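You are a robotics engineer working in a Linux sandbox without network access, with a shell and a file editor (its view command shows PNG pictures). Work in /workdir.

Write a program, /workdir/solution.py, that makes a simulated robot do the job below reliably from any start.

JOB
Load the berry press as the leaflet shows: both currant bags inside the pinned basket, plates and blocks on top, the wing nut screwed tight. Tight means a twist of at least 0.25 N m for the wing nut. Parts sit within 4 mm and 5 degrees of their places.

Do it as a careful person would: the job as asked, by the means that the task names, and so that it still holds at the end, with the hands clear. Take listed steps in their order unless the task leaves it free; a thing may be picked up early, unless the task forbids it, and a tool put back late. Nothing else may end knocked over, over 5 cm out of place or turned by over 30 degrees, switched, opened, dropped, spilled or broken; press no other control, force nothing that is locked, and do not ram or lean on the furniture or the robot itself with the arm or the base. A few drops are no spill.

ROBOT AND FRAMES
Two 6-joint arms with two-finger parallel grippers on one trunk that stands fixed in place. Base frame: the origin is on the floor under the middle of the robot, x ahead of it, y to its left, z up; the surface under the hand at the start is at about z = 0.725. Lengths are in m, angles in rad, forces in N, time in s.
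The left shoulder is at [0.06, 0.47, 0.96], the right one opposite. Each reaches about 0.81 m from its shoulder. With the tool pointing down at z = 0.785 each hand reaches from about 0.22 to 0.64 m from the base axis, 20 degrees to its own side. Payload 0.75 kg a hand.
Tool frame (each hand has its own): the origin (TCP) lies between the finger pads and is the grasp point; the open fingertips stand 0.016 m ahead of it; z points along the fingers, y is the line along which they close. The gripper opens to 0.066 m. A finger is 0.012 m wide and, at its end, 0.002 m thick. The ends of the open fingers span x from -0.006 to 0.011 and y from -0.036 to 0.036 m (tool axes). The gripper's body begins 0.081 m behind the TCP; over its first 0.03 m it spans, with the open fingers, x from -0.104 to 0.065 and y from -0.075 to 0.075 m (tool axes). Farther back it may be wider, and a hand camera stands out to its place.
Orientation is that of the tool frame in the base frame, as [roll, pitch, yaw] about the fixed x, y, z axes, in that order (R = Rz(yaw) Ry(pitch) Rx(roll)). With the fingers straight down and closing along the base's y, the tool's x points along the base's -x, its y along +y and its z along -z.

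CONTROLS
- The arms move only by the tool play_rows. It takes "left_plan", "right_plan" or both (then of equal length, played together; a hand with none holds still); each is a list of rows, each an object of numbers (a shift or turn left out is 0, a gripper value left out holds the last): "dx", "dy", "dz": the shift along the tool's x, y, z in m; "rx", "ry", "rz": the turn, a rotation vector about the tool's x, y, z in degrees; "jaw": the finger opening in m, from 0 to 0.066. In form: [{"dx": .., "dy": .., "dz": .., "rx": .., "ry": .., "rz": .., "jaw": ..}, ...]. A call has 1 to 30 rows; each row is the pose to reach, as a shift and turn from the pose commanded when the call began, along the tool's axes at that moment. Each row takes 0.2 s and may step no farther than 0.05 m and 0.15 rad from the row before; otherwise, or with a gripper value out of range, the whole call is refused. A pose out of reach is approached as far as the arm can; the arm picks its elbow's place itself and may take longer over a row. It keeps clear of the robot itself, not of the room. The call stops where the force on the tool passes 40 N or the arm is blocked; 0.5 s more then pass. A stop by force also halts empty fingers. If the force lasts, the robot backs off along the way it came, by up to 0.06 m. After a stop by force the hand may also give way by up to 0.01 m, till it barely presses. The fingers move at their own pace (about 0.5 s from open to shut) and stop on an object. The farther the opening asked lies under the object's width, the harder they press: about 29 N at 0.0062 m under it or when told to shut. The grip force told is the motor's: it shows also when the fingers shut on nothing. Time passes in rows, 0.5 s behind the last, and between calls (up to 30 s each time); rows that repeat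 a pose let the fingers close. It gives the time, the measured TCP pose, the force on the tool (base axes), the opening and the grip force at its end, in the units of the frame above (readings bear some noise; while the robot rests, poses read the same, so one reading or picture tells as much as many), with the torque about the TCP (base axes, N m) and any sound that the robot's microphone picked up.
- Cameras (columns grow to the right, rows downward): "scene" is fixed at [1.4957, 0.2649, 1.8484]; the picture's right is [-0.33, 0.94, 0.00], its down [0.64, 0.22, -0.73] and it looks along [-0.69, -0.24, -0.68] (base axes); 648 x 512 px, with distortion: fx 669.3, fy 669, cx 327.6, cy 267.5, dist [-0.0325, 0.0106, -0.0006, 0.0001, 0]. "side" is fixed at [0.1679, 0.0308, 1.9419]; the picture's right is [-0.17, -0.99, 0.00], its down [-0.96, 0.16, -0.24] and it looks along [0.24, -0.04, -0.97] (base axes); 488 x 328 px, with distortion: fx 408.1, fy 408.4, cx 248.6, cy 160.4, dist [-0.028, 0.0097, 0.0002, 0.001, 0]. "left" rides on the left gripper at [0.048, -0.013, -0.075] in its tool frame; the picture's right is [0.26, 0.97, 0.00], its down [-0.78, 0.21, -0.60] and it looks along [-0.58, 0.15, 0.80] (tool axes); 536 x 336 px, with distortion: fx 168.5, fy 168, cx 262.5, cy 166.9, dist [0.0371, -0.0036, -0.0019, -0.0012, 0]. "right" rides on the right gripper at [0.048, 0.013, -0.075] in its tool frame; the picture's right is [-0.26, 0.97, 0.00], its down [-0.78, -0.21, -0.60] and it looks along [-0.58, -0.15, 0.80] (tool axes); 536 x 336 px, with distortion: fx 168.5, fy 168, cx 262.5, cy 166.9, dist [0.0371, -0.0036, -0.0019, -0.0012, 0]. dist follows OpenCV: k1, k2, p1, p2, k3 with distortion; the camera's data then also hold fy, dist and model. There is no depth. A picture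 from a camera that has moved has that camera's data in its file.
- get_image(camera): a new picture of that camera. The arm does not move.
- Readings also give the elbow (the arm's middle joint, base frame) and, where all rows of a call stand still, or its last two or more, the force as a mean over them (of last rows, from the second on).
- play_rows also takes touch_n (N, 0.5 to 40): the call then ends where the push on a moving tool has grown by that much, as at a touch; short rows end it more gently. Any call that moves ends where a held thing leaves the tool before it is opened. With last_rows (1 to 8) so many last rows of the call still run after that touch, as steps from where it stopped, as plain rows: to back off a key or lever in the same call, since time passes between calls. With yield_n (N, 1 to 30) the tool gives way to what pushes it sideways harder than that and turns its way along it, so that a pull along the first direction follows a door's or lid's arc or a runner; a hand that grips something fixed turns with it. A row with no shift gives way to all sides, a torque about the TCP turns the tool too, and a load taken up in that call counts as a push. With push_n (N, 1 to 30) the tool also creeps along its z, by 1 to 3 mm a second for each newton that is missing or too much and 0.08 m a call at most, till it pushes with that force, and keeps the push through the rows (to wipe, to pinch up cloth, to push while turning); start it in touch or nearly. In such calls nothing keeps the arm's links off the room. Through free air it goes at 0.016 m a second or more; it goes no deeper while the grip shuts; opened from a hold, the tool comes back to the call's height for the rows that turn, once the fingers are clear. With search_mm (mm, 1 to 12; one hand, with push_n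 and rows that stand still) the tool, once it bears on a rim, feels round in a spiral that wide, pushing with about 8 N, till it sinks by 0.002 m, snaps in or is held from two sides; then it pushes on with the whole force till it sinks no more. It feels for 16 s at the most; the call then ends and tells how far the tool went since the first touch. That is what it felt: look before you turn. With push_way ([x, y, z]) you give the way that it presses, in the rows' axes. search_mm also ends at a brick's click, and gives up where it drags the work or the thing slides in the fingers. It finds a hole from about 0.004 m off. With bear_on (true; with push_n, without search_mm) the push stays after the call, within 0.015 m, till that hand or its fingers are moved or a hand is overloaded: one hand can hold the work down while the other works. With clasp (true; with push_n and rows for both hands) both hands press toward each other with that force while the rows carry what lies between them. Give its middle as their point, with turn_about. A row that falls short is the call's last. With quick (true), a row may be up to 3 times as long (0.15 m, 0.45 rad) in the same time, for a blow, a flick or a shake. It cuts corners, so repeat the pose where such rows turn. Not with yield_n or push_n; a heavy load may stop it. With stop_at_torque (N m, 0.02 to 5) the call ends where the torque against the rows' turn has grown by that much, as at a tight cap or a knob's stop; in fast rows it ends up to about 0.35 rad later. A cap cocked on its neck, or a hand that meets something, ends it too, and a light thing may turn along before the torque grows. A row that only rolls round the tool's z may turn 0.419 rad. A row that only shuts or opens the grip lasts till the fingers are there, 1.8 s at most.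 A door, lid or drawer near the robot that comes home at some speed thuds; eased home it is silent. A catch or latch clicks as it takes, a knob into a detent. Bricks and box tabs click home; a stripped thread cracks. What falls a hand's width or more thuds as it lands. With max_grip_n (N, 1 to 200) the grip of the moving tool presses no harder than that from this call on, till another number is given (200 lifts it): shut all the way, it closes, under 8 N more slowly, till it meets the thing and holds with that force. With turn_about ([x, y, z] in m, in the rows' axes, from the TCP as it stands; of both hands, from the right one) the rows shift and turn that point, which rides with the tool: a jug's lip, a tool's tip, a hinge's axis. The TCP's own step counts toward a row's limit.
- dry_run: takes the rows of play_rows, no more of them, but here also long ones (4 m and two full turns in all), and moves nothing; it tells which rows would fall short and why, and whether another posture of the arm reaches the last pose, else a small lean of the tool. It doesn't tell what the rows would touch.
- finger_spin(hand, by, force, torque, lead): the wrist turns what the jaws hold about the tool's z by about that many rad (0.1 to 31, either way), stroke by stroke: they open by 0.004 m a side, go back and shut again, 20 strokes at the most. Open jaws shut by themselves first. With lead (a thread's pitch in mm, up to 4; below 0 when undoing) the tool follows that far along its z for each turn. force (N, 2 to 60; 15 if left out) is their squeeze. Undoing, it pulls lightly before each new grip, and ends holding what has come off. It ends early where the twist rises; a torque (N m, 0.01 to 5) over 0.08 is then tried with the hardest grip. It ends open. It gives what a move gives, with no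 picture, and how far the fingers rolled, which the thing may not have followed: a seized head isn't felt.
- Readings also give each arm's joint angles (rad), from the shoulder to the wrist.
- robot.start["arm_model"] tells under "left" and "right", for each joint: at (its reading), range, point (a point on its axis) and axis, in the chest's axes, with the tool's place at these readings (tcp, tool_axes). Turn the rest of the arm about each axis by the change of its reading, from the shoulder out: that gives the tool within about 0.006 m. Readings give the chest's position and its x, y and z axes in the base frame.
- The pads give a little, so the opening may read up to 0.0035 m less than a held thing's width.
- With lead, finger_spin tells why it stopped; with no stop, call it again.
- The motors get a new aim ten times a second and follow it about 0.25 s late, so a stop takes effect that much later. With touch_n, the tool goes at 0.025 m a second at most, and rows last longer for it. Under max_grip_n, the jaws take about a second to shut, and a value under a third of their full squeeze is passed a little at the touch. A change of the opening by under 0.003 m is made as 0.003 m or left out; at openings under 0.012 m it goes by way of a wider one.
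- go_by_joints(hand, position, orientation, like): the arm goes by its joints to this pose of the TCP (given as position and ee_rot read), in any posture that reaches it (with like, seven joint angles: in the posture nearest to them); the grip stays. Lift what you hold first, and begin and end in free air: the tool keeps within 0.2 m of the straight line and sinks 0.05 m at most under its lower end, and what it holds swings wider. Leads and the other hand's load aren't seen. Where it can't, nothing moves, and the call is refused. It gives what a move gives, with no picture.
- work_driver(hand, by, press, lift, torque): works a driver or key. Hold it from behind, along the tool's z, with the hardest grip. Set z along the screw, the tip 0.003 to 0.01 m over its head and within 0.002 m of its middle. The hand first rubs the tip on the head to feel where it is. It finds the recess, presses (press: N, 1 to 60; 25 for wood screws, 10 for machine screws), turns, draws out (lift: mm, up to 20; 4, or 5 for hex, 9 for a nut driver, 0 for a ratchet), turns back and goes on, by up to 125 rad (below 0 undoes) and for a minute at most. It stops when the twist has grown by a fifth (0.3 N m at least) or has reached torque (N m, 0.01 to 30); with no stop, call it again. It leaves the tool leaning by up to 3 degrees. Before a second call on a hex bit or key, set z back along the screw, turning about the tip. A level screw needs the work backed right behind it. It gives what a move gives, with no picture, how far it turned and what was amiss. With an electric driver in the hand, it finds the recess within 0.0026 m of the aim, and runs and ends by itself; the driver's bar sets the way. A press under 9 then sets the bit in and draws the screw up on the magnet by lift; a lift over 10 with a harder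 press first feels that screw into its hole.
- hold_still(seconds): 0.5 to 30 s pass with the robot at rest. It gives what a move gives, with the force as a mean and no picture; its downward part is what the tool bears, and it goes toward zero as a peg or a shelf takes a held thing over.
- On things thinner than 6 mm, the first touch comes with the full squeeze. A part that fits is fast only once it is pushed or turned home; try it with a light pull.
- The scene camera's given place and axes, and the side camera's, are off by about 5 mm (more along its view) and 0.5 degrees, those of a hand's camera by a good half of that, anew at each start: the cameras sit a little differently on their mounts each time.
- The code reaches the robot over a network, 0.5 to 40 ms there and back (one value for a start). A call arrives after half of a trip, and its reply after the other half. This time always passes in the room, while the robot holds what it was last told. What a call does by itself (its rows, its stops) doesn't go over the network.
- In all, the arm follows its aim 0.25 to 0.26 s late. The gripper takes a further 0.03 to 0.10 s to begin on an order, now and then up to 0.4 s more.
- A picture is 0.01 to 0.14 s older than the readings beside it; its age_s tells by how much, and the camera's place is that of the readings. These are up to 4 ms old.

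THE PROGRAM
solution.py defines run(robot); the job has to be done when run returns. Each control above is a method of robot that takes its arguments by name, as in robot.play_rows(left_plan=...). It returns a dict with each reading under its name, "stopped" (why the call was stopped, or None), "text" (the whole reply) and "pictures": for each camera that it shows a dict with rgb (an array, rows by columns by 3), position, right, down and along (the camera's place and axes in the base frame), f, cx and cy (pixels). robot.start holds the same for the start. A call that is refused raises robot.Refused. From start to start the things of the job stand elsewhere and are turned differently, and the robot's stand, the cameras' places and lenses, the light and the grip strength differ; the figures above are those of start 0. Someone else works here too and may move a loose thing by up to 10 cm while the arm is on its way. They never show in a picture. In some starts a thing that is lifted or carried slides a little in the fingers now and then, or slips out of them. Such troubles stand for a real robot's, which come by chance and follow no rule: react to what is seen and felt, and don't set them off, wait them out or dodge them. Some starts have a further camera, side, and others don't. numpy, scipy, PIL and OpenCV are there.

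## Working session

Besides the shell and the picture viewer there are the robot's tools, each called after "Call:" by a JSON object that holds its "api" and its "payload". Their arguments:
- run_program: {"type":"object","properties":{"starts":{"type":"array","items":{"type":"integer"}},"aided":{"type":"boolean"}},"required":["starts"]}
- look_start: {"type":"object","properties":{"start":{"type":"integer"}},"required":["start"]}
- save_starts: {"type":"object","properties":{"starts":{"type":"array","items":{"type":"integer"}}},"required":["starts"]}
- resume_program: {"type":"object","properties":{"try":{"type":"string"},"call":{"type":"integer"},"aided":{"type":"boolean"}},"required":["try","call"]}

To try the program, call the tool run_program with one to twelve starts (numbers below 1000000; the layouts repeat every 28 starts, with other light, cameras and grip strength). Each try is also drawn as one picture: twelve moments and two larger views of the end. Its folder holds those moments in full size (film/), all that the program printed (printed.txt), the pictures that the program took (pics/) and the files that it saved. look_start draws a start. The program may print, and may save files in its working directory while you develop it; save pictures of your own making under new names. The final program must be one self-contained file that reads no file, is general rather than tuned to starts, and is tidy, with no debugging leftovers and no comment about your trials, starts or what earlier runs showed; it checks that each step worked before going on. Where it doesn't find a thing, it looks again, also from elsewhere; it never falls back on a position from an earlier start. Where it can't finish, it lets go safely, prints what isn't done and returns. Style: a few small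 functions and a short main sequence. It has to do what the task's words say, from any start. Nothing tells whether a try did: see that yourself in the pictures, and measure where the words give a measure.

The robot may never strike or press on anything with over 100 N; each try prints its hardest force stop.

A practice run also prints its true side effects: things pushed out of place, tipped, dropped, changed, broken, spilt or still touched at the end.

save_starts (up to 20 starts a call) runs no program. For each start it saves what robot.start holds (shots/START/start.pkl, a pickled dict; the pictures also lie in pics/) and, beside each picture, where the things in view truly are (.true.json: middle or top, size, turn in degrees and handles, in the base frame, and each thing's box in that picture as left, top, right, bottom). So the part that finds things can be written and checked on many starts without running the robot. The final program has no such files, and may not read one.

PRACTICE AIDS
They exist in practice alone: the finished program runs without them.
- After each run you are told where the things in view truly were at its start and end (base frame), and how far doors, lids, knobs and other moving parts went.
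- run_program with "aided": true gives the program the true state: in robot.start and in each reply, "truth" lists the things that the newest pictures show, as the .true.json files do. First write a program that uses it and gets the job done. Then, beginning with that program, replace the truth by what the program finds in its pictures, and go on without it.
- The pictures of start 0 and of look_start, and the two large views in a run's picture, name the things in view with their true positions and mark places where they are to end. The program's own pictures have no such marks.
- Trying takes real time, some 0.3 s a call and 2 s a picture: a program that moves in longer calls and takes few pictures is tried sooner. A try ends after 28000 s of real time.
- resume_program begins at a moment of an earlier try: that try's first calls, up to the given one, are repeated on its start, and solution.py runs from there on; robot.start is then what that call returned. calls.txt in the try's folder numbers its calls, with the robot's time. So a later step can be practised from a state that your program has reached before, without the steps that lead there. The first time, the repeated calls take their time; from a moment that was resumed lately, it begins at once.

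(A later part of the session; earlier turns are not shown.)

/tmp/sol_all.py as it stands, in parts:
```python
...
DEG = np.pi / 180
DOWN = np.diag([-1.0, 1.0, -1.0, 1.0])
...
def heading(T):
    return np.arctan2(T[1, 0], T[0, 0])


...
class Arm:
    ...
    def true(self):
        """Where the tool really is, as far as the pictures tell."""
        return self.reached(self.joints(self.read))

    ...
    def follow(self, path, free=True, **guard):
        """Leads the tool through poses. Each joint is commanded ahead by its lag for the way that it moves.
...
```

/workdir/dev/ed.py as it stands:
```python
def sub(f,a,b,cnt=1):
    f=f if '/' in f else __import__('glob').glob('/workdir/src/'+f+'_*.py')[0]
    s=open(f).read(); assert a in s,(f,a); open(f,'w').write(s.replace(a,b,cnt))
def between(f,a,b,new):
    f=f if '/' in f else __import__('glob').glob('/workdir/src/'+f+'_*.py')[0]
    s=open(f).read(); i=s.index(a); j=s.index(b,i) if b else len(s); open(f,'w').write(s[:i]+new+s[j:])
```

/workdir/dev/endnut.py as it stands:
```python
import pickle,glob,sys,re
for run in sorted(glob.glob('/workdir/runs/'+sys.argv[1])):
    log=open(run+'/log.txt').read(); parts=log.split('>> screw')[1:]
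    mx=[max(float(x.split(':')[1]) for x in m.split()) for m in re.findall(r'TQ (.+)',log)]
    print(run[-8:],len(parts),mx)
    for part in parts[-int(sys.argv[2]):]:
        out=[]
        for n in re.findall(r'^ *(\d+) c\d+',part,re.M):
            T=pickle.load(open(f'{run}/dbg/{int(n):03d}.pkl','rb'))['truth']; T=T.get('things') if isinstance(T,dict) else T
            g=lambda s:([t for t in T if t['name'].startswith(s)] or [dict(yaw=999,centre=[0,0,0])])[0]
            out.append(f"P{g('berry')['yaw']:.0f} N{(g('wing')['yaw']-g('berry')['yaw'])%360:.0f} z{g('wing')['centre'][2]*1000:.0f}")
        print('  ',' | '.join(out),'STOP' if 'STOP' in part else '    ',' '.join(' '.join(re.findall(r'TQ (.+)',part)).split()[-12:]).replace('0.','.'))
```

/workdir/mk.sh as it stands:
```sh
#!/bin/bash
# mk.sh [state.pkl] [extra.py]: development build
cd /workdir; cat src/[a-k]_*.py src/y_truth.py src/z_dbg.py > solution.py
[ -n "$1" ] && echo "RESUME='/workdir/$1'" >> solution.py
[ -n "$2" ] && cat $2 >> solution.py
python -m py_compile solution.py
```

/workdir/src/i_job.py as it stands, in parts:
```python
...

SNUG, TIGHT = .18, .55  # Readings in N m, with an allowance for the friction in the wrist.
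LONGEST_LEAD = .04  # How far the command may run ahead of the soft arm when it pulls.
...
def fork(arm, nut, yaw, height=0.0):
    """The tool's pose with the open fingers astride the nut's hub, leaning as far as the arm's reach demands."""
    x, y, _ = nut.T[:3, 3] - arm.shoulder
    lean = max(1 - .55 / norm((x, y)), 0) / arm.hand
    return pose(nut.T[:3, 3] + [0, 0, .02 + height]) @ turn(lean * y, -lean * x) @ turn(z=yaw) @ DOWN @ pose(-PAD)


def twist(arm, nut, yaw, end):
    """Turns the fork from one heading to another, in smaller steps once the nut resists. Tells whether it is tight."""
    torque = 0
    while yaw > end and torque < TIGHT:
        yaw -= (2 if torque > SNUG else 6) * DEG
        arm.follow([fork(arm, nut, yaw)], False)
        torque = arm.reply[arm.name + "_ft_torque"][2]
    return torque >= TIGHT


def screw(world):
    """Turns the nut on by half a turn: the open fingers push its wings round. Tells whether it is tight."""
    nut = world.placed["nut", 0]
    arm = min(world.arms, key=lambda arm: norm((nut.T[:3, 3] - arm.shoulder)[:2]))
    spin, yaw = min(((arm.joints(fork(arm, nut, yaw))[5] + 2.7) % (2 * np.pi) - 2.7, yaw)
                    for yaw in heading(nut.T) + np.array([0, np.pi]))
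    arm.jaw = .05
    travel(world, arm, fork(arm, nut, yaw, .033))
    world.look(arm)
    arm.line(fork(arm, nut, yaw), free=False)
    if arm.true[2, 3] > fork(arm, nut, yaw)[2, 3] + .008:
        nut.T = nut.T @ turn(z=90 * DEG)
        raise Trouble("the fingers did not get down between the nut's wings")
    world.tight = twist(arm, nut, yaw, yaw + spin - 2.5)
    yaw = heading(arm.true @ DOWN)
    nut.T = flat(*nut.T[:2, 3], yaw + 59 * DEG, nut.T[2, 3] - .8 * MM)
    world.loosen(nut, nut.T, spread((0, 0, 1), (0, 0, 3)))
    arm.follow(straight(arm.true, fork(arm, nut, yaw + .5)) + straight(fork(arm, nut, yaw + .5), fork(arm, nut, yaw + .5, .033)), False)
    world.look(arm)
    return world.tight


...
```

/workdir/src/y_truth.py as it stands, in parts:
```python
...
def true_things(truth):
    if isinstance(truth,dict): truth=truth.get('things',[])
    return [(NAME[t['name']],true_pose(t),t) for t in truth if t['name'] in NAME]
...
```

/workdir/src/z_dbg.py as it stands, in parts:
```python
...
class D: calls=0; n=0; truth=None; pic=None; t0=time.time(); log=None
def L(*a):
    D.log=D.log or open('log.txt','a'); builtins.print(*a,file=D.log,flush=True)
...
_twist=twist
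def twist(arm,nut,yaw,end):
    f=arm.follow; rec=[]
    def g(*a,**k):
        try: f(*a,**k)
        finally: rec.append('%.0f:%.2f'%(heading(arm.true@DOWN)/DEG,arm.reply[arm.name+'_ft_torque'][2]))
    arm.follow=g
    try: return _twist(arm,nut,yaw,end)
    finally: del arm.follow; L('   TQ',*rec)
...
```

Call:
{"api": "run_program", "payload": {"starts": [205,215,216,217,218,219,220,221,222,223,224,225], "aided": true}}

```text
start 205: the program ran to its end; ended at 1829 s after 1141 calls; force stops 0; side effects: none; picture: runs/031_start205/film.png
truly, at the start (base frame, m): berry press middle [0.53, -0.049, 0.812], turned -93.0 degrees; black-banded basket half middle [0.599, 0.196, 0.775], turned -72.0 degrees; green-banded basket half middle [0.428, 0.186, 0.775], turned -73.0 degrees; currant bag middle [0.621, -0.267, 0.761], turned -73.0 degrees; pressing plate middle [0.527, -0.445, 0.742], turned -94.0 degrees; pressing block middle [0.335, -0.004, 0.737], turned -86.0 degrees; locking pin middle [0.442, 0.442, 0.733], turned -49.0 degrees; currant bag middle [0.481, -0.262, 0.761], turned -56.0 degrees; pressing plate middle [0.338, -0.246, 0.742], turned 45.0 degrees; pressing block middle [0.328, -0.382, 0.737], turned -36.0 degrees; locking pin middle [0.333, 0.059, 0.733], turned -99.0 degrees; wing nut middle [0.63, 0.393, 0.745], turned -1.0 degrees; pin holder middle [0.44, 0.335, 0.742], turned 0.0 degrees
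truly, at the end (base frame, m): berry press middle [0.416, -0.023, 0.812], turned -99.0 degrees; black-banded basket half middle [0.454, -0.029, 0.809], turned -99.0 degrees; green-banded basket half middle [0.397, -0.02, 0.809], turned 81.0 degrees; currant bag middle [0.394, -0.02, 0.795], turned 82.0 degrees; pressing plate middle [0.457, -0.029, 0.848], turned -100.0 degrees; pressing block middle [0.431, -0.004, 0.871], turned -97.0 degrees; locking pin middle [0.437, 0.052, 0.848], turned 3.0 degrees; currant bag middle [0.458, -0.028, 0.795], turned -99.0 degrees; pressing plate middle [0.395, -0.02, 0.848], turned 81.0 degrees; pressing block middle [0.424, -0.045, 0.871], turned 83.0 degrees; locking pin middle [0.413, -0.1, 0.848], turned 77.0 degrees; wing nut middle [0.425, -0.025, 0.902], turned -86.0 degrees; pin holder middle [0.44, 0.335, 0.742], turned 0.0 degrees
[57] Trying again: the bag is not where it was

start 215: the program ran to its end; ended at 1757 s after 1121 calls; force stops 0; side effects: none; picture: runs/031_start215/film.png
truly, at the start (base frame, m): berry press middle [0.558, 0.007, 0.812], turned -84.0 degrees; black-banded basket half middle [0.547, 0.259, 0.775], turned -90.0 degrees; green-banded basket half middle [0.38, 0.299, 0.775], turned -1.0 degrees; currant bag middle [0.485, -0.196, 0.761], turned -151.0 degrees; pressing plate middle [0.635, -0.39, 0.742], turned 40.0 degrees; pressing block middle [0.354, 0.048, 0.737], turned -160.0 degrees; locking pin middle [0.679, 0.355, 0.733], turned -90.0 degrees; currant bag middle [0.306, -0.05, 0.761], turned 161.0 degrees; pressing plate middle [0.37, -0.352, 0.742], turned 121.0 degrees; pressing block middle [0.336, -0.177, 0.737], turned -33.0 degrees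; locking pin middle [0.432, 0.2, 0.733], turned -64.0 degrees; wing nut middle [0.697, 0.482, 0.745], turned -82.0 degrees; pin holder middle [0.44, 0.385, 0.742], turned 0.0 degrees
truly, at the end (base frame, m): berry press middle [0.383, 0.002, 0.812], turned -58.0 degrees; black-banded basket half middle [0.416, 0.022, 0.809], turned -58.0 degrees; green-banded basket half middle [0.367, -0.008, 0.809], turned 122.0 degrees; currant bag middle [0.418, 0.021, 0.795], turned -57.0 degrees; pressing plate middle [0.365, -0.01, 0.848], turned 121.0 degrees; pressing block middle [0.402, -0.01, 0.871], turned 124.0 degrees; locking pin middle [0.351, 0.073, 0.848], turned 124.0 degrees; currant bag middle [0.363, -0.009, 0.795], turned 122.0 degrees; pressing plate middle [0.419, 0.025, 0.848], turned -58.0 degrees; pressing block middle [0.38, 0.024, 0.871], turned -58.0 degrees; locking pin middle [0.433, -0.058, 0.848], turned -4.0 degrees; wing nut middle [0.391, 0.007, 0.902], turned -156.0 degrees; pin holder middle [0.44, 0.385, 0.742], turned 0.0 degrees

start 216: the program ran to its end; ended at 1619 s after 1048 calls; force stops 0; side effects: none; picture: runs/031_start216/film.png
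truly, at the start (base frame, m): berry press middle [0.496, -0.006, 0.812], turned -96.0 degrees; black-banded basket half middle [0.405, 0.199, 0.775], turned 149.0 degrees; green-banded basket half middle [0.457, 0.514, 0.775], turned 150.0 degrees; currant bag middle [0.567, -0.236, 0.761], turned -133.0 degrees; pressing plate middle [0.578, -0.425, 0.742], turned 58.0 degrees; pressing block middle [0.316, -0.194, 0.737], turned -145.0 degrees; locking pin middle [0.272, 0.207, 0.733], turned -159.0 degrees; currant bag middle [0.441, -0.177, 0.761], turned 26.0 degrees; pressing plate middle [0.434, -0.377, 0.742], turned 80.0 degrees; pressing block middle [0.398, -0.271, 0.737], turned -101.0 degrees; locking pin middle [0.603, 0.169, 0.733], turned -70.0 degrees; wing nut middle [0.636, 0.388, 0.745], turned -63.0 degrees; pin holder middle [0.39, 0.385, 0.742], turned 0.0 degrees
truly, at the end (base frame, m): berry press middle [0.375, -0.007, 0.812], turned -103.0 degrees; black-banded basket half middle [0.412, -0.016, 0.809], turned -104.0 degrees; green-banded basket half middle [0.357, -0.002, 0.809], turned 76.0 degrees; currant bag middle [0.416, -0.015, 0.795], turned -103.0 degrees; pressing plate middle [0.353, 0.0, 0.848], turned 76.0 degrees; pressing block middle [0.378, -0.029, 0.871], turned -104.0 degrees; locking pin middle [0.367, -0.084, 0.848], turned 59.0 degrees; currant bag middle [0.353, -0.001, 0.795], turned 76.0 degrees; pressing plate middle [0.416, -0.018, 0.848], turned -104.0 degrees; pressing block middle [0.388, 0.012, 0.871], turned 76.0 degrees; locking pin middle [0.403, 0.066, 0.848], turned -21.0 degrees; wing nut middle [0.384, -0.01, 0.902], turned -114.0 degrees; pin holder middle [0.39, 0.385, 0.742], turned 0.0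 degrees

start 217: the program ran to its end; ended at 1681 s after 1082 calls; force stops 0; side effects: none; picture: runs/031_start217/film.png
truly, at the start (base frame, m): berry press middle [0.397, -0.037, 0.812], turned -88.0 degrees; black-banded basket half middle [0.25, 0.188, 0.775], turned 82.0 degrees; green-banded basket half middle [0.436, 0.196, 0.775], turned -9.0 degrees; currant bag middle [0.548, -0.389, 0.761], turned -88.0 degrees; pressing plate middle [0.377, -0.217, 0.742], turned -52.0 degrees; pressing block middle [0.251, -0.197, 0.737], turned 145.0 degrees; locking pin middle [0.359, 0.119, 0.733], turned -90.0 degrees; currant bag middle [0.353, -0.343, 0.761], turned -159.0 degrees; pressing plate middle [0.29, -0.469, 0.742], turned 75.0 degrees; pressing block middle [0.444, -0.366, 0.737], turned -180.0 degrees; locking pin middle [0.317, 0.316, 0.754], turned -155.0 degrees; wing nut middle [0.493, 0.332, 0.745], turned -118.0 degrees; leaflet middle [0.679, -0.08, 0.858], turned -80.0 degrees; pin holder middle [0.278, 0.356, 0.742], turned -23.0 degrees
truly, at the end (base frame, m): berry press middle [0.397, -0.037, 0.812], turned -88.0 degrees; black-banded basket half middle [0.436, -0.035, 0.809], turned -87.0 degrees; green-banded basket half middle [0.379, -0.038, 0.809], turned 92.0 degrees; currant bag middle [0.376, -0.038, 0.795], turned 93.0 degrees; pressing plate middle [0.439, -0.034, 0.848], turned -88.0 degrees; pressing block middle [0.408, -0.015, 0.871], turned 94.0 degrees; locking pin middle [0.411, -0.114, 0.848], turned 156.0 degrees; currant bag middle [0.438, -0.034, 0.795], turned -87.0 degrees; pressing plate middle [0.376, -0.038, 0.848], turned 92.0 degrees; pressing block middle [0.409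, -0.056, 0.871], turned 94.0 degrees; locking pin middle [0.404, 0.04, 0.848], turned 48.0 degrees; wing nut middle [0.407, -0.036, 0.902], turned 78.0 degrees; pin holder middle [0.278, 0.356, 0.742], turned -23.0 degrees

start 218: the program ran to its end; ended at 1561 s after 1035 calls; force stops 0; side effects: none; picture: runs/031_start218/film.png
truly, at the start (base frame, m): berry press middle [0.434, -0.092, 0.812], turned -87.0 degrees; black-banded basket half middle [0.535, 0.141, 0.775], turned -88.0 degrees; green-banded basket half middle [0.426, 0.131, 0.775], turned 89.0 degrees; currant bag middle [0.534, -0.309, 0.761], turned -94.0 degrees; pressing plate middle [0.661, -0.463, 0.742], turned -167.0 degrees; pressing block middle [0.319, -0.298, 0.737], turned -16.0 degrees; locking pin middle [0.264, 0.093, 0.733], turned -6.0 degrees; currant bag middle [0.441, -0.294, 0.761], turned 53.0 degrees; pressing plate middle [0.452, -0.486, 0.742], turned 74.0 degrees; pressing block middle [0.632, -0.305, 0.737], turned 64.0 degrees; locking pin middle [0.296, 0.19, 0.733], turned -4.0 degrees; wing nut middle [0.607, 0.315, 0.745], turned 166.0 degrees; pin holder middle [0.39, 0.285, 0.742], turned 0.0 degrees; leaflet middle [0.757, -0.005, 0.858], turned -101.0 degrees
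truly, at the end (base frame, m): berry press middle [0.363, -0.047, 0.812], turned -91.0 degrees; black-banded basket half middle [0.401, -0.048, 0.809], turned -91.0 degrees; green-banded basket half middle [0.344, -0.047, 0.809], turned 89.0 degrees; currant bag middle [0.405, -0.047, 0.795], turned -90.0 degrees; pressing plate middle [0.341, -0.047, 0.848], turned 89.0 degrees; pressing block middle [0.372, -0.027, 0.871], turned 90.0 degrees; locking pin middle [0.371, -0.125, 0.848], turned 83.0 degrees; currant bag middle [0.341, -0.047, 0.795], turned 90.0 degrees; pressing plate middle [0.405, -0.047, 0.848], turned -91.0 degrees; pressing block middle [0.372, -0.068, 0.871], turned -90.0 degrees; locking pin middle [0.374, 0.029, 0.848], turned 5.0 degrees; wing nut middle [0.373, -0.047, 0.902], turned 87.0 degrees; pin holder middle [0.39, 0.285, 0.742], turned 0.0 degrees

start 219: the program ran to its end; ended at 1562 s after 1034 calls; force stops 0; side effects: none; picture: runs/031_start219/film.png
truly, at the start (base frame, m): berry press middle [0.471, -0.009, 0.812], turned -87.0 degrees; black-banded basket half middle [0.591, 0.241, 0.775], turned -76.0 degrees; green-banded basket half middle [0.345, 0.218, 0.775], turned 145.0 degrees; currant bag middle [0.691, -0.283, 0.761], turned 41.0 degrees; pressing plate middle [0.513, -0.382, 0.742], turned 13.0 degrees; pressing block middle [0.281, -0.091, 0.737], turned 157.0 degrees; locking pin middle [0.29, 0.366, 0.733], turned 129.0 degrees; currant bag middle [0.442, -0.21, 0.761], turned 81.0 degrees; pressing plate middle [0.56, -0.227, 0.742], turned 175.0 degrees; pressing block middle [0.332, -0.353, 0.737], turned -109.0 degrees; locking pin middle [0.71, 0.356, 0.733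], turned -75.0 degrees; wing nut middle [0.506, 0.397, 0.745], turned -95.0 degrees; pin holder middle [0.39, 0.385, 0.742], turned 0.0 degrees
truly, at the end (base frame, m): berry press middle [0.383, 0.029, 0.812], turned -82.0 degrees; black-banded basket half middle [0.421, 0.033, 0.809], turned -82.0 degrees; green-banded basket half middle [0.365, 0.025, 0.809], turned 98.0 degrees; currant bag middle [0.361, 0.026, 0.795], turned 98.0 degrees; pressing plate middle [0.363, 0.025, 0.848], turned 98.0 degrees; pressing block middle [0.39, 0.05, 0.871], turned 99.0 degrees; locking pin middle [0.404, -0.047, 0.848], turned -36.0 degrees; currant bag middle [0.426, 0.036, 0.795], turned -81.0 degrees; pressing plate middle [0.425, 0.035, 0.848], turned -82.0 degrees; pressing block middle [0.398, 0.01, 0.871], turned 99.0 degrees; locking pin middle [0.382, 0.105, 0.848], turned -1.0 degrees; wing nut middle [0.393, 0.031, 0.902], turned 82.0 degrees; pin holder middle [0.39, 0.385, 0.742], turned 0.0 degrees

start 220: the program ran to its end; ended at 1573 s after 1013 calls; force stops 0; side effects: none; picture: runs/031_start220/film.png
truly, at the start (base frame, m): berry press middle [0.484, 0.034, 0.812], turned -91.0 degrees; black-banded basket half middle [0.66, 0.369, 0.775], turned 100.0 degrees; green-banded basket half middle [0.48, 0.205, 0.775], turned -176.0 degrees; currant bag middle [0.555, -0.227, 0.761], turned 92.0 degrees; pressing plate middle [0.588, -0.392, 0.742], turned -59.0 degrees; pressing block middle [0.417, -0.445, 0.737], turned 103.0 degrees; locking pin middle [0.348, 0.459, 0.733], turned -79.0 degrees; currant bag middle [0.415, -0.187, 0.761], turned 158.0 degrees; pressing plate middle [0.281, -0.128, 0.742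], turned 164.0 degrees; pressing block middle [0.326, -0.36, 0.737], turned 127.0 degrees; locking pin middle [0.344, 0.247, 0.733], turned -79.0 degrees; wing nut middle [0.507, 0.38, 0.745], turned -92.0 degrees
truly, at the end (base frame, m): berry press middle [0.373, 0.026, 0.812], turned -86.0 degrees; black-banded basket half middle [0.411, 0.028, 0.809], turned -86.0 degrees; green-banded basket half middle [0.354, 0.025, 0.809], turned 94.0 degrees; currant bag middle [0.351, 0.026, 0.795], turned 94.0 degrees; pressing plate middle [0.414, 0.03, 0.848], turned -86.0 degrees; pressing block middle [0.38, 0.048, 0.871], turned -84.0 degrees; locking pin middle [0.388, -0.05, 0.848], turned 93.0 degrees; currant bag middle [0.415, 0.029, 0.795], turned -85.0 degrees; pressing plate middle [0.351, 0.025, 0.848], turned 94.0 degrees; pressing block middle [0.385, 0.007, 0.871], turned -85.0 degrees; locking pin middle [0.377, 0.104, 0.848], turned 28.0 degrees; wing nut middle [0.382, 0.027, 0.902], turned -125.0 degrees; pin holder middle [0.39, 0.385, 0.742], turned 0.0 degrees

start 221: the program ran to its end; ended at 1821 s after 1135 calls; force stops 0; side effects: none; picture: runs/031_start221/film.png
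truly, at the start (base frame, m): berry press middle [0.424, 0.011, 0.812], turned -90.0 degrees; black-banded basket half middle [0.536, 0.242, 0.775], turned 79.0 degrees; green-banded basket half middle [0.341, 0.218, 0.775], turned -20.0 degrees; currant bag middle [0.679, -0.322, 0.761], turned -168.0 degrees; pressing plate middle [0.576, -0.259, 0.742], turned 95.0 degrees; pressing block middle [0.39, -0.156, 0.737], turned 116.0 degrees; locking pin middle [0.291, 0.336, 0.733], turned 66.0 degrees; currant bag middle [0.452, -0.269, 0.761], turned -92.0 degrees; pressing plate middle [0.35, -0.366, 0.742], turned 169.0 degrees; pressing block middle [0.295, -0.15, 0.737], turned -178.0 degrees; locking pin middle [0.386, 0.323, 0.733], turned -94.0 degrees; wing nut middle [0.548, 0.407, 0.745], turned -134.0 degrees; pin holder middle [0.39, 0.385, 0.742], turned 0.0 degrees
truly, at the end (base frame, m): berry press middle [0.383, 0.009, 0.812], turned -86.0 degrees; black-banded basket half middle [0.421, 0.011, 0.809], turned -86.0 degrees; green-banded basket half middle [0.364, 0.006, 0.809], turned 94.0 degrees; currant bag middle [0.36, 0.008, 0.795], turned 94.0 degrees; pressing plate middle [0.424, 0.013, 0.848], turned -86.0 degrees; pressing block middle [0.395, -0.01, 0.871], turned 95.0 degrees; locking pin middle [0.387, 0.085, 0.848], turned 9.0 degrees; currant bag middle [0.425, 0.012, 0.795], turned -87.0 degrees; pressing plate middle [0.361, 0.007, 0.848], turned 93.0 degrees; pressing block middle [0.392, 0.031, 0.871], turned -84.0 degrees; locking pin middle [0.398, -0.069, 0.848], turned 90.0 degrees; wing nut middle [0.392, 0.01, 0.902], turned 69.0 degrees; pin holder middle [0.39, 0.385, 0.742], turned 0.0 degrees
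[55] Trying again: the bag has turned between the fingers
[141] Trying again: the plate is not where it was
[147] Trying again: the right arm was stopped: stopped in row 5 (right hand): the held thing left the tool; the commanded pose is now the measured one
[203] Trying again: the right arm was stopped: stopped in row 5 (right hand): the held thing left the tool; the commanded pose is now the measured one

start 222: the program ran to its end; ended at 1747 s after 1119 calls; force stops 0; side effects: none; picture: runs/031_start222/film.png
truly, at the start (base frame, m): berry press middle [0.49, -0.057, 0.812], turned -97.0 degrees; black-banded basket half middle [0.482, 0.159, 0.775], turned 158.0 degrees; green-banded basket half middle [0.309, 0.189, 0.775], turned -90.0 degrees; currant bag middle [0.664, -0.138, 0.761], turned -95.0 degrees; pressing plate middle [0.511, -0.282, 0.742], turned 64.0 degrees; pressing block middle [0.529, -0.41, 0.737], turned -63.0 degrees; locking pin middle [0.333, 0.319, 0.733], turned 84.0 degrees; currant bag middle [0.356, -0.336, 0.761], turned -104.0 degrees; pressing plate middle [0.673, -0.41, 0.742], turned 156.0 degrees; pressing block middle [0.311, -0.164, 0.737], turned 103.0 degrees; locking pin middle [0.319, 0.361, 0.733], turned -169.0 degrees; wing nut middle [0.636, 0.425, 0.745], turned 175.0 degrees; pin holder middle [0.44, 0.335, 0.742], turned 0.0 degrees
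truly, at the end (base frame, m): berry press middle [0.398, 0.004, 0.812], turned -99.0 degrees; black-banded basket half middle [0.436, -0.002, 0.809], turned -99.0 degrees; green-banded basket half middle [0.379, 0.007, 0.809], turned 81.0 degrees; currant bag middle [0.439, -0.003, 0.795], turned -99.0 degrees; pressing plate middle [0.44, -0.002, 0.848], turned -99.0 degrees; pressing block middle [0.406, -0.017, 0.871], turned -99.0 degrees; locking pin middle [0.419, 0.079, 0.848], turned -17.0 degrees; currant bag middle [0.377, 0.007, 0.795], turned 82.0 degrees; pressing plate middle [0.377, 0.009, 0.848], turned 81.0 degrees; pressing block middle [0.41, 0.024, 0.871], turned 81.0 degrees; locking pin middle [0.396, -0.073, 0.848], turned 80.0 degrees; wing nut middle [0.408, 0.003, 0.902], turned 102.0 degrees; pin holder middle [0.44, 0.335, 0.742], turned 0.0 degrees

start 223: the program ran to its end; ended at 1972 s after 1204 calls; force stops 0; side effects: none; picture: runs/031_start223/film.png
truly, at the start (base frame, m): berry press middle [0.415, -0.14, 0.812], turned -1.0 degrees; black-banded basket half middle [0.479, 0.083, 0.775], turned 115.0 degrees; green-banded basket half middle [0.339, 0.08, 0.775], turned 91.0 degrees; currant bag middle [0.49, -0.575, 0.761], turned -155.0 degrees; pressing plate middle [0.628, -0.383, 0.742], turned 93.0 degrees; pressing block middle [0.243, -0.053, 0.737], turned -73.0 degrees; locking pin middle [0.501, 0.226, 0.733], turned 32.0 degrees; currant bag middle [0.265, -0.495, 0.761], turned 132.0 degrees; pressing plate middle [0.407, -0.406, 0.742], turned -17.0 degrees; pressing block middle [0.228, -0.191, 0.737], turned 36.0 degrees; locking pin middle [0.312, 0.208, 0.733], turned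 -113.0 degrees; wing nut middle [0.486, 0.349, 0.745], turned -129.0 degrees; pin holder middle [0.34, 0.285, 0.742], turned 0.0 degrees; leaflet middle [0.704, -0.035, 0.858], turned -97.0 degrees
truly, at the end (base frame, m): berry press middle [0.379, -0.004, 0.812], turned -7.0 degrees; black-banded basket half middle [0.385, 0.033, 0.809], turned -7.0 degrees; green-banded basket half middle [0.377, -0.023, 0.809], turned 173.0 degrees; currant bag middle [0.378, -0.027, 0.795], turned 174.0 degrees; pressing plate middle [0.384, 0.036, 0.848], turned -7.0 degrees; pressing block middle [0.36, 0.007, 0.871], turned 176.0 degrees; locking pin middle [0.458, -0.005, 0.848], turned 62.0 degrees; currant bag middle [0.385, 0.038, 0.795], turned -7.0 degrees; pressing plate middle [0.378, -0.026, 0.848], turned 173.0 degrees; pressing block middle [0.402, 0.004, 0.871], turned -4.0 degrees; locking pin middle [0.305, 0.014, 0.848], turned 77.0 degrees; wing nut middle [0.38, 0.006, 0.902], turned 156.0 degrees; pin holder middle [0.34, 0.285, 0.742], turned 0.0 degrees
[48] Trying again: the right arm was stopped: stopped in row 9 (right hand): the held thing left the tool; the commanded pose is now the measured one
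[133] Trying again: the left arm was stopped: stopped in row 5 (left hand): the held thing left the tool; the commanded pose is now the measured one
[204] Trying again: the block is not where it was

start 224: the program ran to its end; ended at 1877 s after 1181 calls; force stops 0; side effects: none; picture: runs/031_start224/film.png
truly, at the start (base frame, m): berry press middle [0.55, -0.1, 0.812], turned -90.0 degrees; black-banded basket half middle [0.61, 0.106, 0.775], turned -90.0 degrees; green-banded basket half middle [0.483, 0.11, 0.775], turned 81.0 degrees; currant bag middle [0.652, -0.367, 0.761], turned -13.0 degrees; pressing plate middle [0.753, -0.478, 0.742], turned -63.0 degrees; pressing block middle [0.442, -0.258, 0.737], turned -126.0 degrees; locking pin middle [0.384, 0.198, 0.733], turned 11.0 degrees; currant bag middle [0.384, -0.152, 0.761], turned 90.0 degrees; pressing plate middle [0.547, -0.343, 0.742], turned -97.0 degrees; pressing block middle [0.403, -0.335, 0.737], turned -89.0 degrees; locking pin middle [0.596, 0.251, 0.733], turned 90.0 degrees; wing nut middle [0.472, 0.419, 0.745], turned -24.0 degrees; pin holder middle [0.49, 0.285, 0.742], turned 0.0 degrees
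truly, at the end (base frame, m): berry press middle [0.428, -0.02, 0.812], turned -98.0 degrees; black-banded basket half middle [0.466, -0.025, 0.809], turned -98.0 degrees; green-banded basket half middle [0.41, -0.016, 0.809], turned 82.0 degrees; currant bag middle [0.407, -0.017, 0.795], turned 84.0 degrees; pressing plate middle [0.47, -0.026, 0.848], turned -98.0 degrees; pressing block middle [0.437, -0.042, 0.871], turned -99.0 degrees; locking pin middle [0.449, 0.056, 0.848], turned 19.0 degrees; currant bag middle [0.47, -0.026, 0.795], turned -99.0 degrees; pressing plate middle [0.408, -0.015, 0.848], turned 82.0 degrees; pressing block middle [0.444, 0.0, 0.871], turned 80.0 degrees; locking pin middle [0.428, -0.096, 0.848], turned 49.0 degrees; wing nut middle [0.438, -0.021, 0.902], turned 68.0 degrees; pin holder middle [0.49, 0.285, 0.742], turned 0.0 degrees
[159] Trying again: the plate has turned between the fingers

start 225: the program ran to its end; ended at 1570 s after 1055 calls; force stops 0; side effects: none; picture: runs/031_start225/film.png
truly, at the start (base frame, m): berry press middle [0.434, -0.083, 0.812], turned -102.0 degrees; black-banded basket half middle [0.402, 0.119, 0.775], turned 165.0 degrees; green-banded basket half middle [0.503, 0.314, 0.775], turned -22.0 degrees; currant bag middle [0.277, -0.477, 0.761], turned 150.0 degrees; pressing plate middle [0.456, -0.339, 0.742], turned 92.0 degrees; pressing block middle [0.39, -0.502, 0.737], turned -21.0 degrees; locking pin middle [0.217, 0.238, 0.733], turned 141.0 degrees; currant bag middle [0.35, -0.26, 0.761], turned 159.0 degrees; pressing plate middle [0.57, -0.453, 0.742], turned -134.0 degrees; pressing block middle [0.242, -0.112, 0.737], turned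 122.0 degrees; locking pin middle [0.593, 0.104, 0.733], turned -169.0 degrees; wing nut middle [0.283, 0.39, 0.745], turned 126.0 degrees; pin holder middle [0.34, 0.285, 0.742], turned 0.0 degrees
truly, at the end (base frame, m): berry press middle [0.356, -0.038, 0.812], turned -107.0 degrees; black-banded basket half middle [0.392, -0.048, 0.809], turned -107.0 degrees; green-banded basket half middle [0.337, -0.032, 0.809], turned 73.0 degrees; currant bag middle [0.333, -0.032, 0.795], turned 73.0 degrees; pressing plate middle [0.334, -0.033, 0.848], turned 74.0 degrees; pressing block middle [0.36, -0.061, 0.871], turned 75.0 degrees; locking pin middle [0.343, -0.113, 0.848], turned 42.0 degrees; currant bag middle [0.397, -0.05, 0.795], turned -107.0 degrees; pressing plate middle [0.396, -0.049, 0.848], turned -106.0 degrees; pressing block middle [0.37, -0.021, 0.871], turned -104.0 degrees; locking pin middle [0.387, 0.034, 0.848], turned -6.0 degrees; wing nut middle [0.365, -0.041, 0.902], turned -104.0 degrees; pin holder middle [0.34, 0.285, 0.742], turned 0.0 degrees
```

```bash
cd /workdir; python dev/endnut.py '031_*' 2
```

```text
start205 13 [0.11, 0.12, 0.13, 0.11, 0.11, 0.1, 0.11, 0.11, 0.11, 0.1, 0.1, 0.1, 0.76]
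   P-99 N239 z903 | P-99 N59 z902      -27:.08 -33:.04 -39:.08 -45:.06 -51:.06 -57:.08 -63:.03 -69:.03 -75:.06 -81:.06 -86:.09 -93:.06
   P-99 N59 z902 | P-99 N13 z902 | P-99 N13 z902 | P-99 N13 z902      94:-.02 88:.01 83:.04 77:.08 71:.07 64:.07 59:.10 53:.14 46:.29 44:.07 39:.10 33:.76
start215 13 [0.11, 0.1, 0.1, 0.11, 0.1, 0.1, 0.1, 0.12, 0.09, 0.1, 0.1, 0.17, 0.6]
   P-58 N92 z903 | P-58 N278 z902      -133:.04 -139:.06 -145:.08 -151:.04 -157:.05 -163:.07 -169:.09 -175:.05 179:.04 173:.06 167:.13 162:.17
   P-58 N278 z902 | P-58 N262 z902 | P-58 N262 z902 | P-58 N262 z902      4:.07 -2:.05 -8:.00 -14:-.01 -19:.12 -25:.22 -27:.21 -29:.30 -31:.36 -32:.43 -34:.51 -35:.60
start216 13 [0.11, 0.11, 0.12, 0.11, 0.1, 0.11, 0.09, 0.1, 0.08, 0.11, 0.13, 0.09, 0.78]
   P-103 N258 z904 | P-103 N66 z903      -26:.04 -32:.03 -38:.03 -44:.05 -50:.08 -56:.03 -62:.06 -68:.03 -74:.04 -80:.02 -86:.03 -92:.02
   P-103 N66 z903 | P-103 N348 z902 | P-103 N349 z902 | P-103 N349 z902      62:.03 56:.06 50:.04 44:.08 39:.14 33:.12 27:.09 21:.12 15:.13 10:.40 7:.30 5:.78
start217 13 [0.1, 0.12, 0.09, 0.1, 0.11, 0.1, 0.1, 0.12, 0.13, 0.12, 0.1, 0.12, 1.16]
   P-88 N56 z903 | P-88 N236 z902      -25:.03 -31:.07 -38:.04 -44:.11 -50:.08 -56:.01 -62:.07 -68:.05 -74:.07 -80:.06 -85:.11 -91:.11
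   P-88 N236 z902 | P-88 N166 z902 | P-88 N166 z902 | P-88 N166 z902      47:.49 45:.50 44:.42 42:.41 40:.47 38:.46 35:.32 33:.28 31:.23 29:.20 27:.06 22:1.16
start218 13 [0.12, 0.1, 0.09, 0.14, 0.11, 0.09, 0.11, 0.09, 0.1, 0.1, 0.1, 0.08, 0.63]
   P-91 N53 z903 | P-91 N232 z903      -29:.00 -35:.05 -41:.04 -47:.04 -53:.06 -59:.04 -65:.04 -71:.03 -77:.05 -83:.07 -89:.02 -95:.08
   P-91 N232 z903 | P-91 N178 z902 | P-91 N178 z902 | P-91 N178 z902      90:.02 84:.06 78:.07 72:.07 66:.06 60:.05 54:.13 49:.09 43:.11 37:.24 35:.12 29:.63
start219 12 [0.11, 0.1, 0.11, 0.12, 0.11, 0.09, 0.1, 0.12, 0.1, 0.11, 0.09, 0.56]
   P-82 N121 z904 | P-82 N297 z903      -133:.03 -140:.02 -146:.08 -152:.08 -157:.09 -164:.08 -170:.06 -176:.01 178:.06 172:.04 166:.05 160:.05
   P-82 N297 z903 | P-82 N164 z902 | P-82 N164 z902 | P-82 N164 z902      -113:.06 -120:.03 -126:.06 -131:.07 -137:.10 -143:.10 -149:.23 -151:.24 -152:.33 -154:.37 -156:.53 -157:.56
start220 12 [0.13, 0.1, 0.1, 0.09, 0.11, 0.12, 0.11, 0.09, 0.11, 0.11, 0.11, 0.63]
   P-86 N304 z904 | P-86 N119 z903      -135:.04 -141:.02 -147:.06 -153:.06 -159:.11 -165:.05 -171:.08 -177:.02 176:.07 170:.06 165:.04 159:.08
   P-86 N119 z903 | P-86 N321 z902 | P-86 N321 z902 | P-86 N321 z902      -140:.09 -146:.06 -152:.09 -158:.05 -164:.14 -170:.18 -175:.23 -177:.30 -179:.37 179:.43 178:.53 176:.63
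start221 12 [0.12, 0.09, 0.1, 0.1, 0.1, 0.11, 0.11, 0.13, 0.11, 0.1, 0.1, 0.68]
   P-86 N123 z904 | P-86 N299 z903      -135:.03 -142:.07 -147:.06 -153:.07 -160:.07 -165:.04 -171:.10 -178:.06 177:.08 171:.06 165:.06 158:.04
   P-86 N299 z903 | P-86 N155 z902 | P-86 N155 z902 | P-86 N155 z902      -104:.07 -110:.05 -116:.07 -122:.10 -128:.06 -134:.08 -140:.09 -145:.14 -152:.13 -157:.16 -163:.13 -169:.68
start222 13 [0.12, 0.11, 0.1, 0.1, 0.1, 0.1, 0.1, 0.09, 0.09, 0.1, 0.13, 0.1, 0.65]
   P-99 N128 z904 | P-99 N318 z903      -131:.04 -137:.05 -143:.10 -149:.07 -155:.03 -161:.04 -167:.04 -173:.08 -179:.04 175:.02 169:.07 163:.08
   P-99 N318 z903 | P-99 N201 z902 | P-99 N201 z902 | P-99 N201 z902      -98:.04 -104:.08 -110:.11 -116:.15 -122:.17 -128:.30 -129:.28 -131:.35 -133:.38 -135:.45 -136:.54 -138:.65
start223 13 [0.11, 0.1, 0.1, 0.12, 0.11, 0.09, 0.1, 0.09, 0.1, 0.1, 0.1, 0.1, 0.55]
   P-7 N41 z903 | P-7 N221 z903      -133:.10 -139:.08 -145:.08 -151:.06 -157:.08 -164:.08 -169:.05 -175:.10 179:.09 173:.09 167:.05 161:.07
   P-7 N221 z903 | P-7 N163 z902 | P-7 N163 z902 | P-7 N163 z902      -43:.07 -49:.03 -55:.06 -61:.13 -67:.14 -73:.20 -74:.22 -76:.28 -78:.32 -80:.36 -82:.42 -83:.55
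start224 13 [0.11, 0.09, 0.1, 0.1, 0.11, 0.1, 0.1, 0.09, 0.12, 0.09, 0.11, 0.09, 1.56]
   P-98 N75 z904 | P-98 N241 z903      -28:.09 -34:.08 -40:.03 -46:.04 -52:.01 -57:.07 -63:.06 -69:.05 -75:.03 -81:.05 -88:.06 -94:.01
   P-98 N241 z903 | P-98 N162 z902 | P-98 N166 z902 | P-98 N166 z902      59:.06 54:.06 47:.07 42:.10 36:.14 30:.11 24:.14 18:.30 16:.07 10:.21 9:.04 3:1.56
start225 13 [0.12, 0.1, 0.12, 0.1, 0.1, 0.1, 0.1, 0.12, 0.1, 0.1, 0.11, 0.11, 0.58]
   P-107 N254 z904 | P-107 N73 z903      -27:.06 -33:.05 -39:.08 -46:.03 -51:.07 -57:.08 -64:.04 -70:.03 -75:.07 -81:.05 -87:.10 -93:.10
   P-107 N73 z903 | P-107 N3 z902 | P-107 N3 z902 | P-107 N3 z902      68:.07 62:.05 56:.07 50:.06 44:.04 38:.10 32:.16 26:.19 24:.13 19:.42 17:.46 16:.58
```

```bash
cd /workdir && cat > /tmp/e.py <<'E'
from ed import *
between('i','def twist(','def screw(','''def twist(arm, nut, yaw, end):
    """Turns the fork to a heading, in smaller steps once the nut resists. Tells whether it stays put under a firm twist."""
    torques = [0]
    while yaw > end and min(torques[-2:]) < TIGHT:
        yaw -= (0 if torques[-1] > TIGHT else 2 if max(torques[-4:]) > SNUG else 6) * DEG
        arm.follow([fork(arm, nut, yaw)], False)
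        torques.append(arm.reply[arm.name + "_ft_torque"][2])
    return min(torques[-2:]) >= TIGHT


''')
sub('i','SNUG, TIGHT = .18, .55','SNUG, TIGHT = .16, .55')
E
./py /tmp/e.py; cat > dev/x_probe.py <<'E'

def _truth_angle(w,arm):
    w.robot.get_image(camera=arm.name); T=true_things(D.truth or [])
    n=[t['yaw'] for k,_,t in T if k=='nut']; p=[t['yaw'] for k,_,t in T if k=='press']
    return (n[0]-p[0])%360 if n and p else -1
_verify=verify
def verify(w):
    _verify(w); w.robot.hold_still(seconds=20)
    global twist
    def twist(arm,nut,yaw,end):
        arm.follow([fork(arm,nut,yaw-a*DEG) for a in range(0,50,3)],False); rec=[]
        for a in np.arange(50,80,1.):
            arm.follow([fork(arm,nut,yaw-a*DEG)]*2,False); q=arm.reply[arm.name+'_ft_torque'][2]
            rec.append('%.0f:%.2f:%s'%(heading(arm.true@DOWN)/DEG,q,'%.0f'%_truth_angle(w,arm) if q>.12 or a==50 else ''))
            if q>1.1: break
        L('PROBE',arm.name,*rec); return True
    _screw0(w); return True
E
sed -i 's/^traced(.gauge_pin.)/_screw0=screw; &/' src/z_dbg.py; ./mk.sh "" dev/x_probe.py; rm -rf runs/031_*/pics runs/031_*/dbg runs/030_*/dbg
```

```text
(no output)
```

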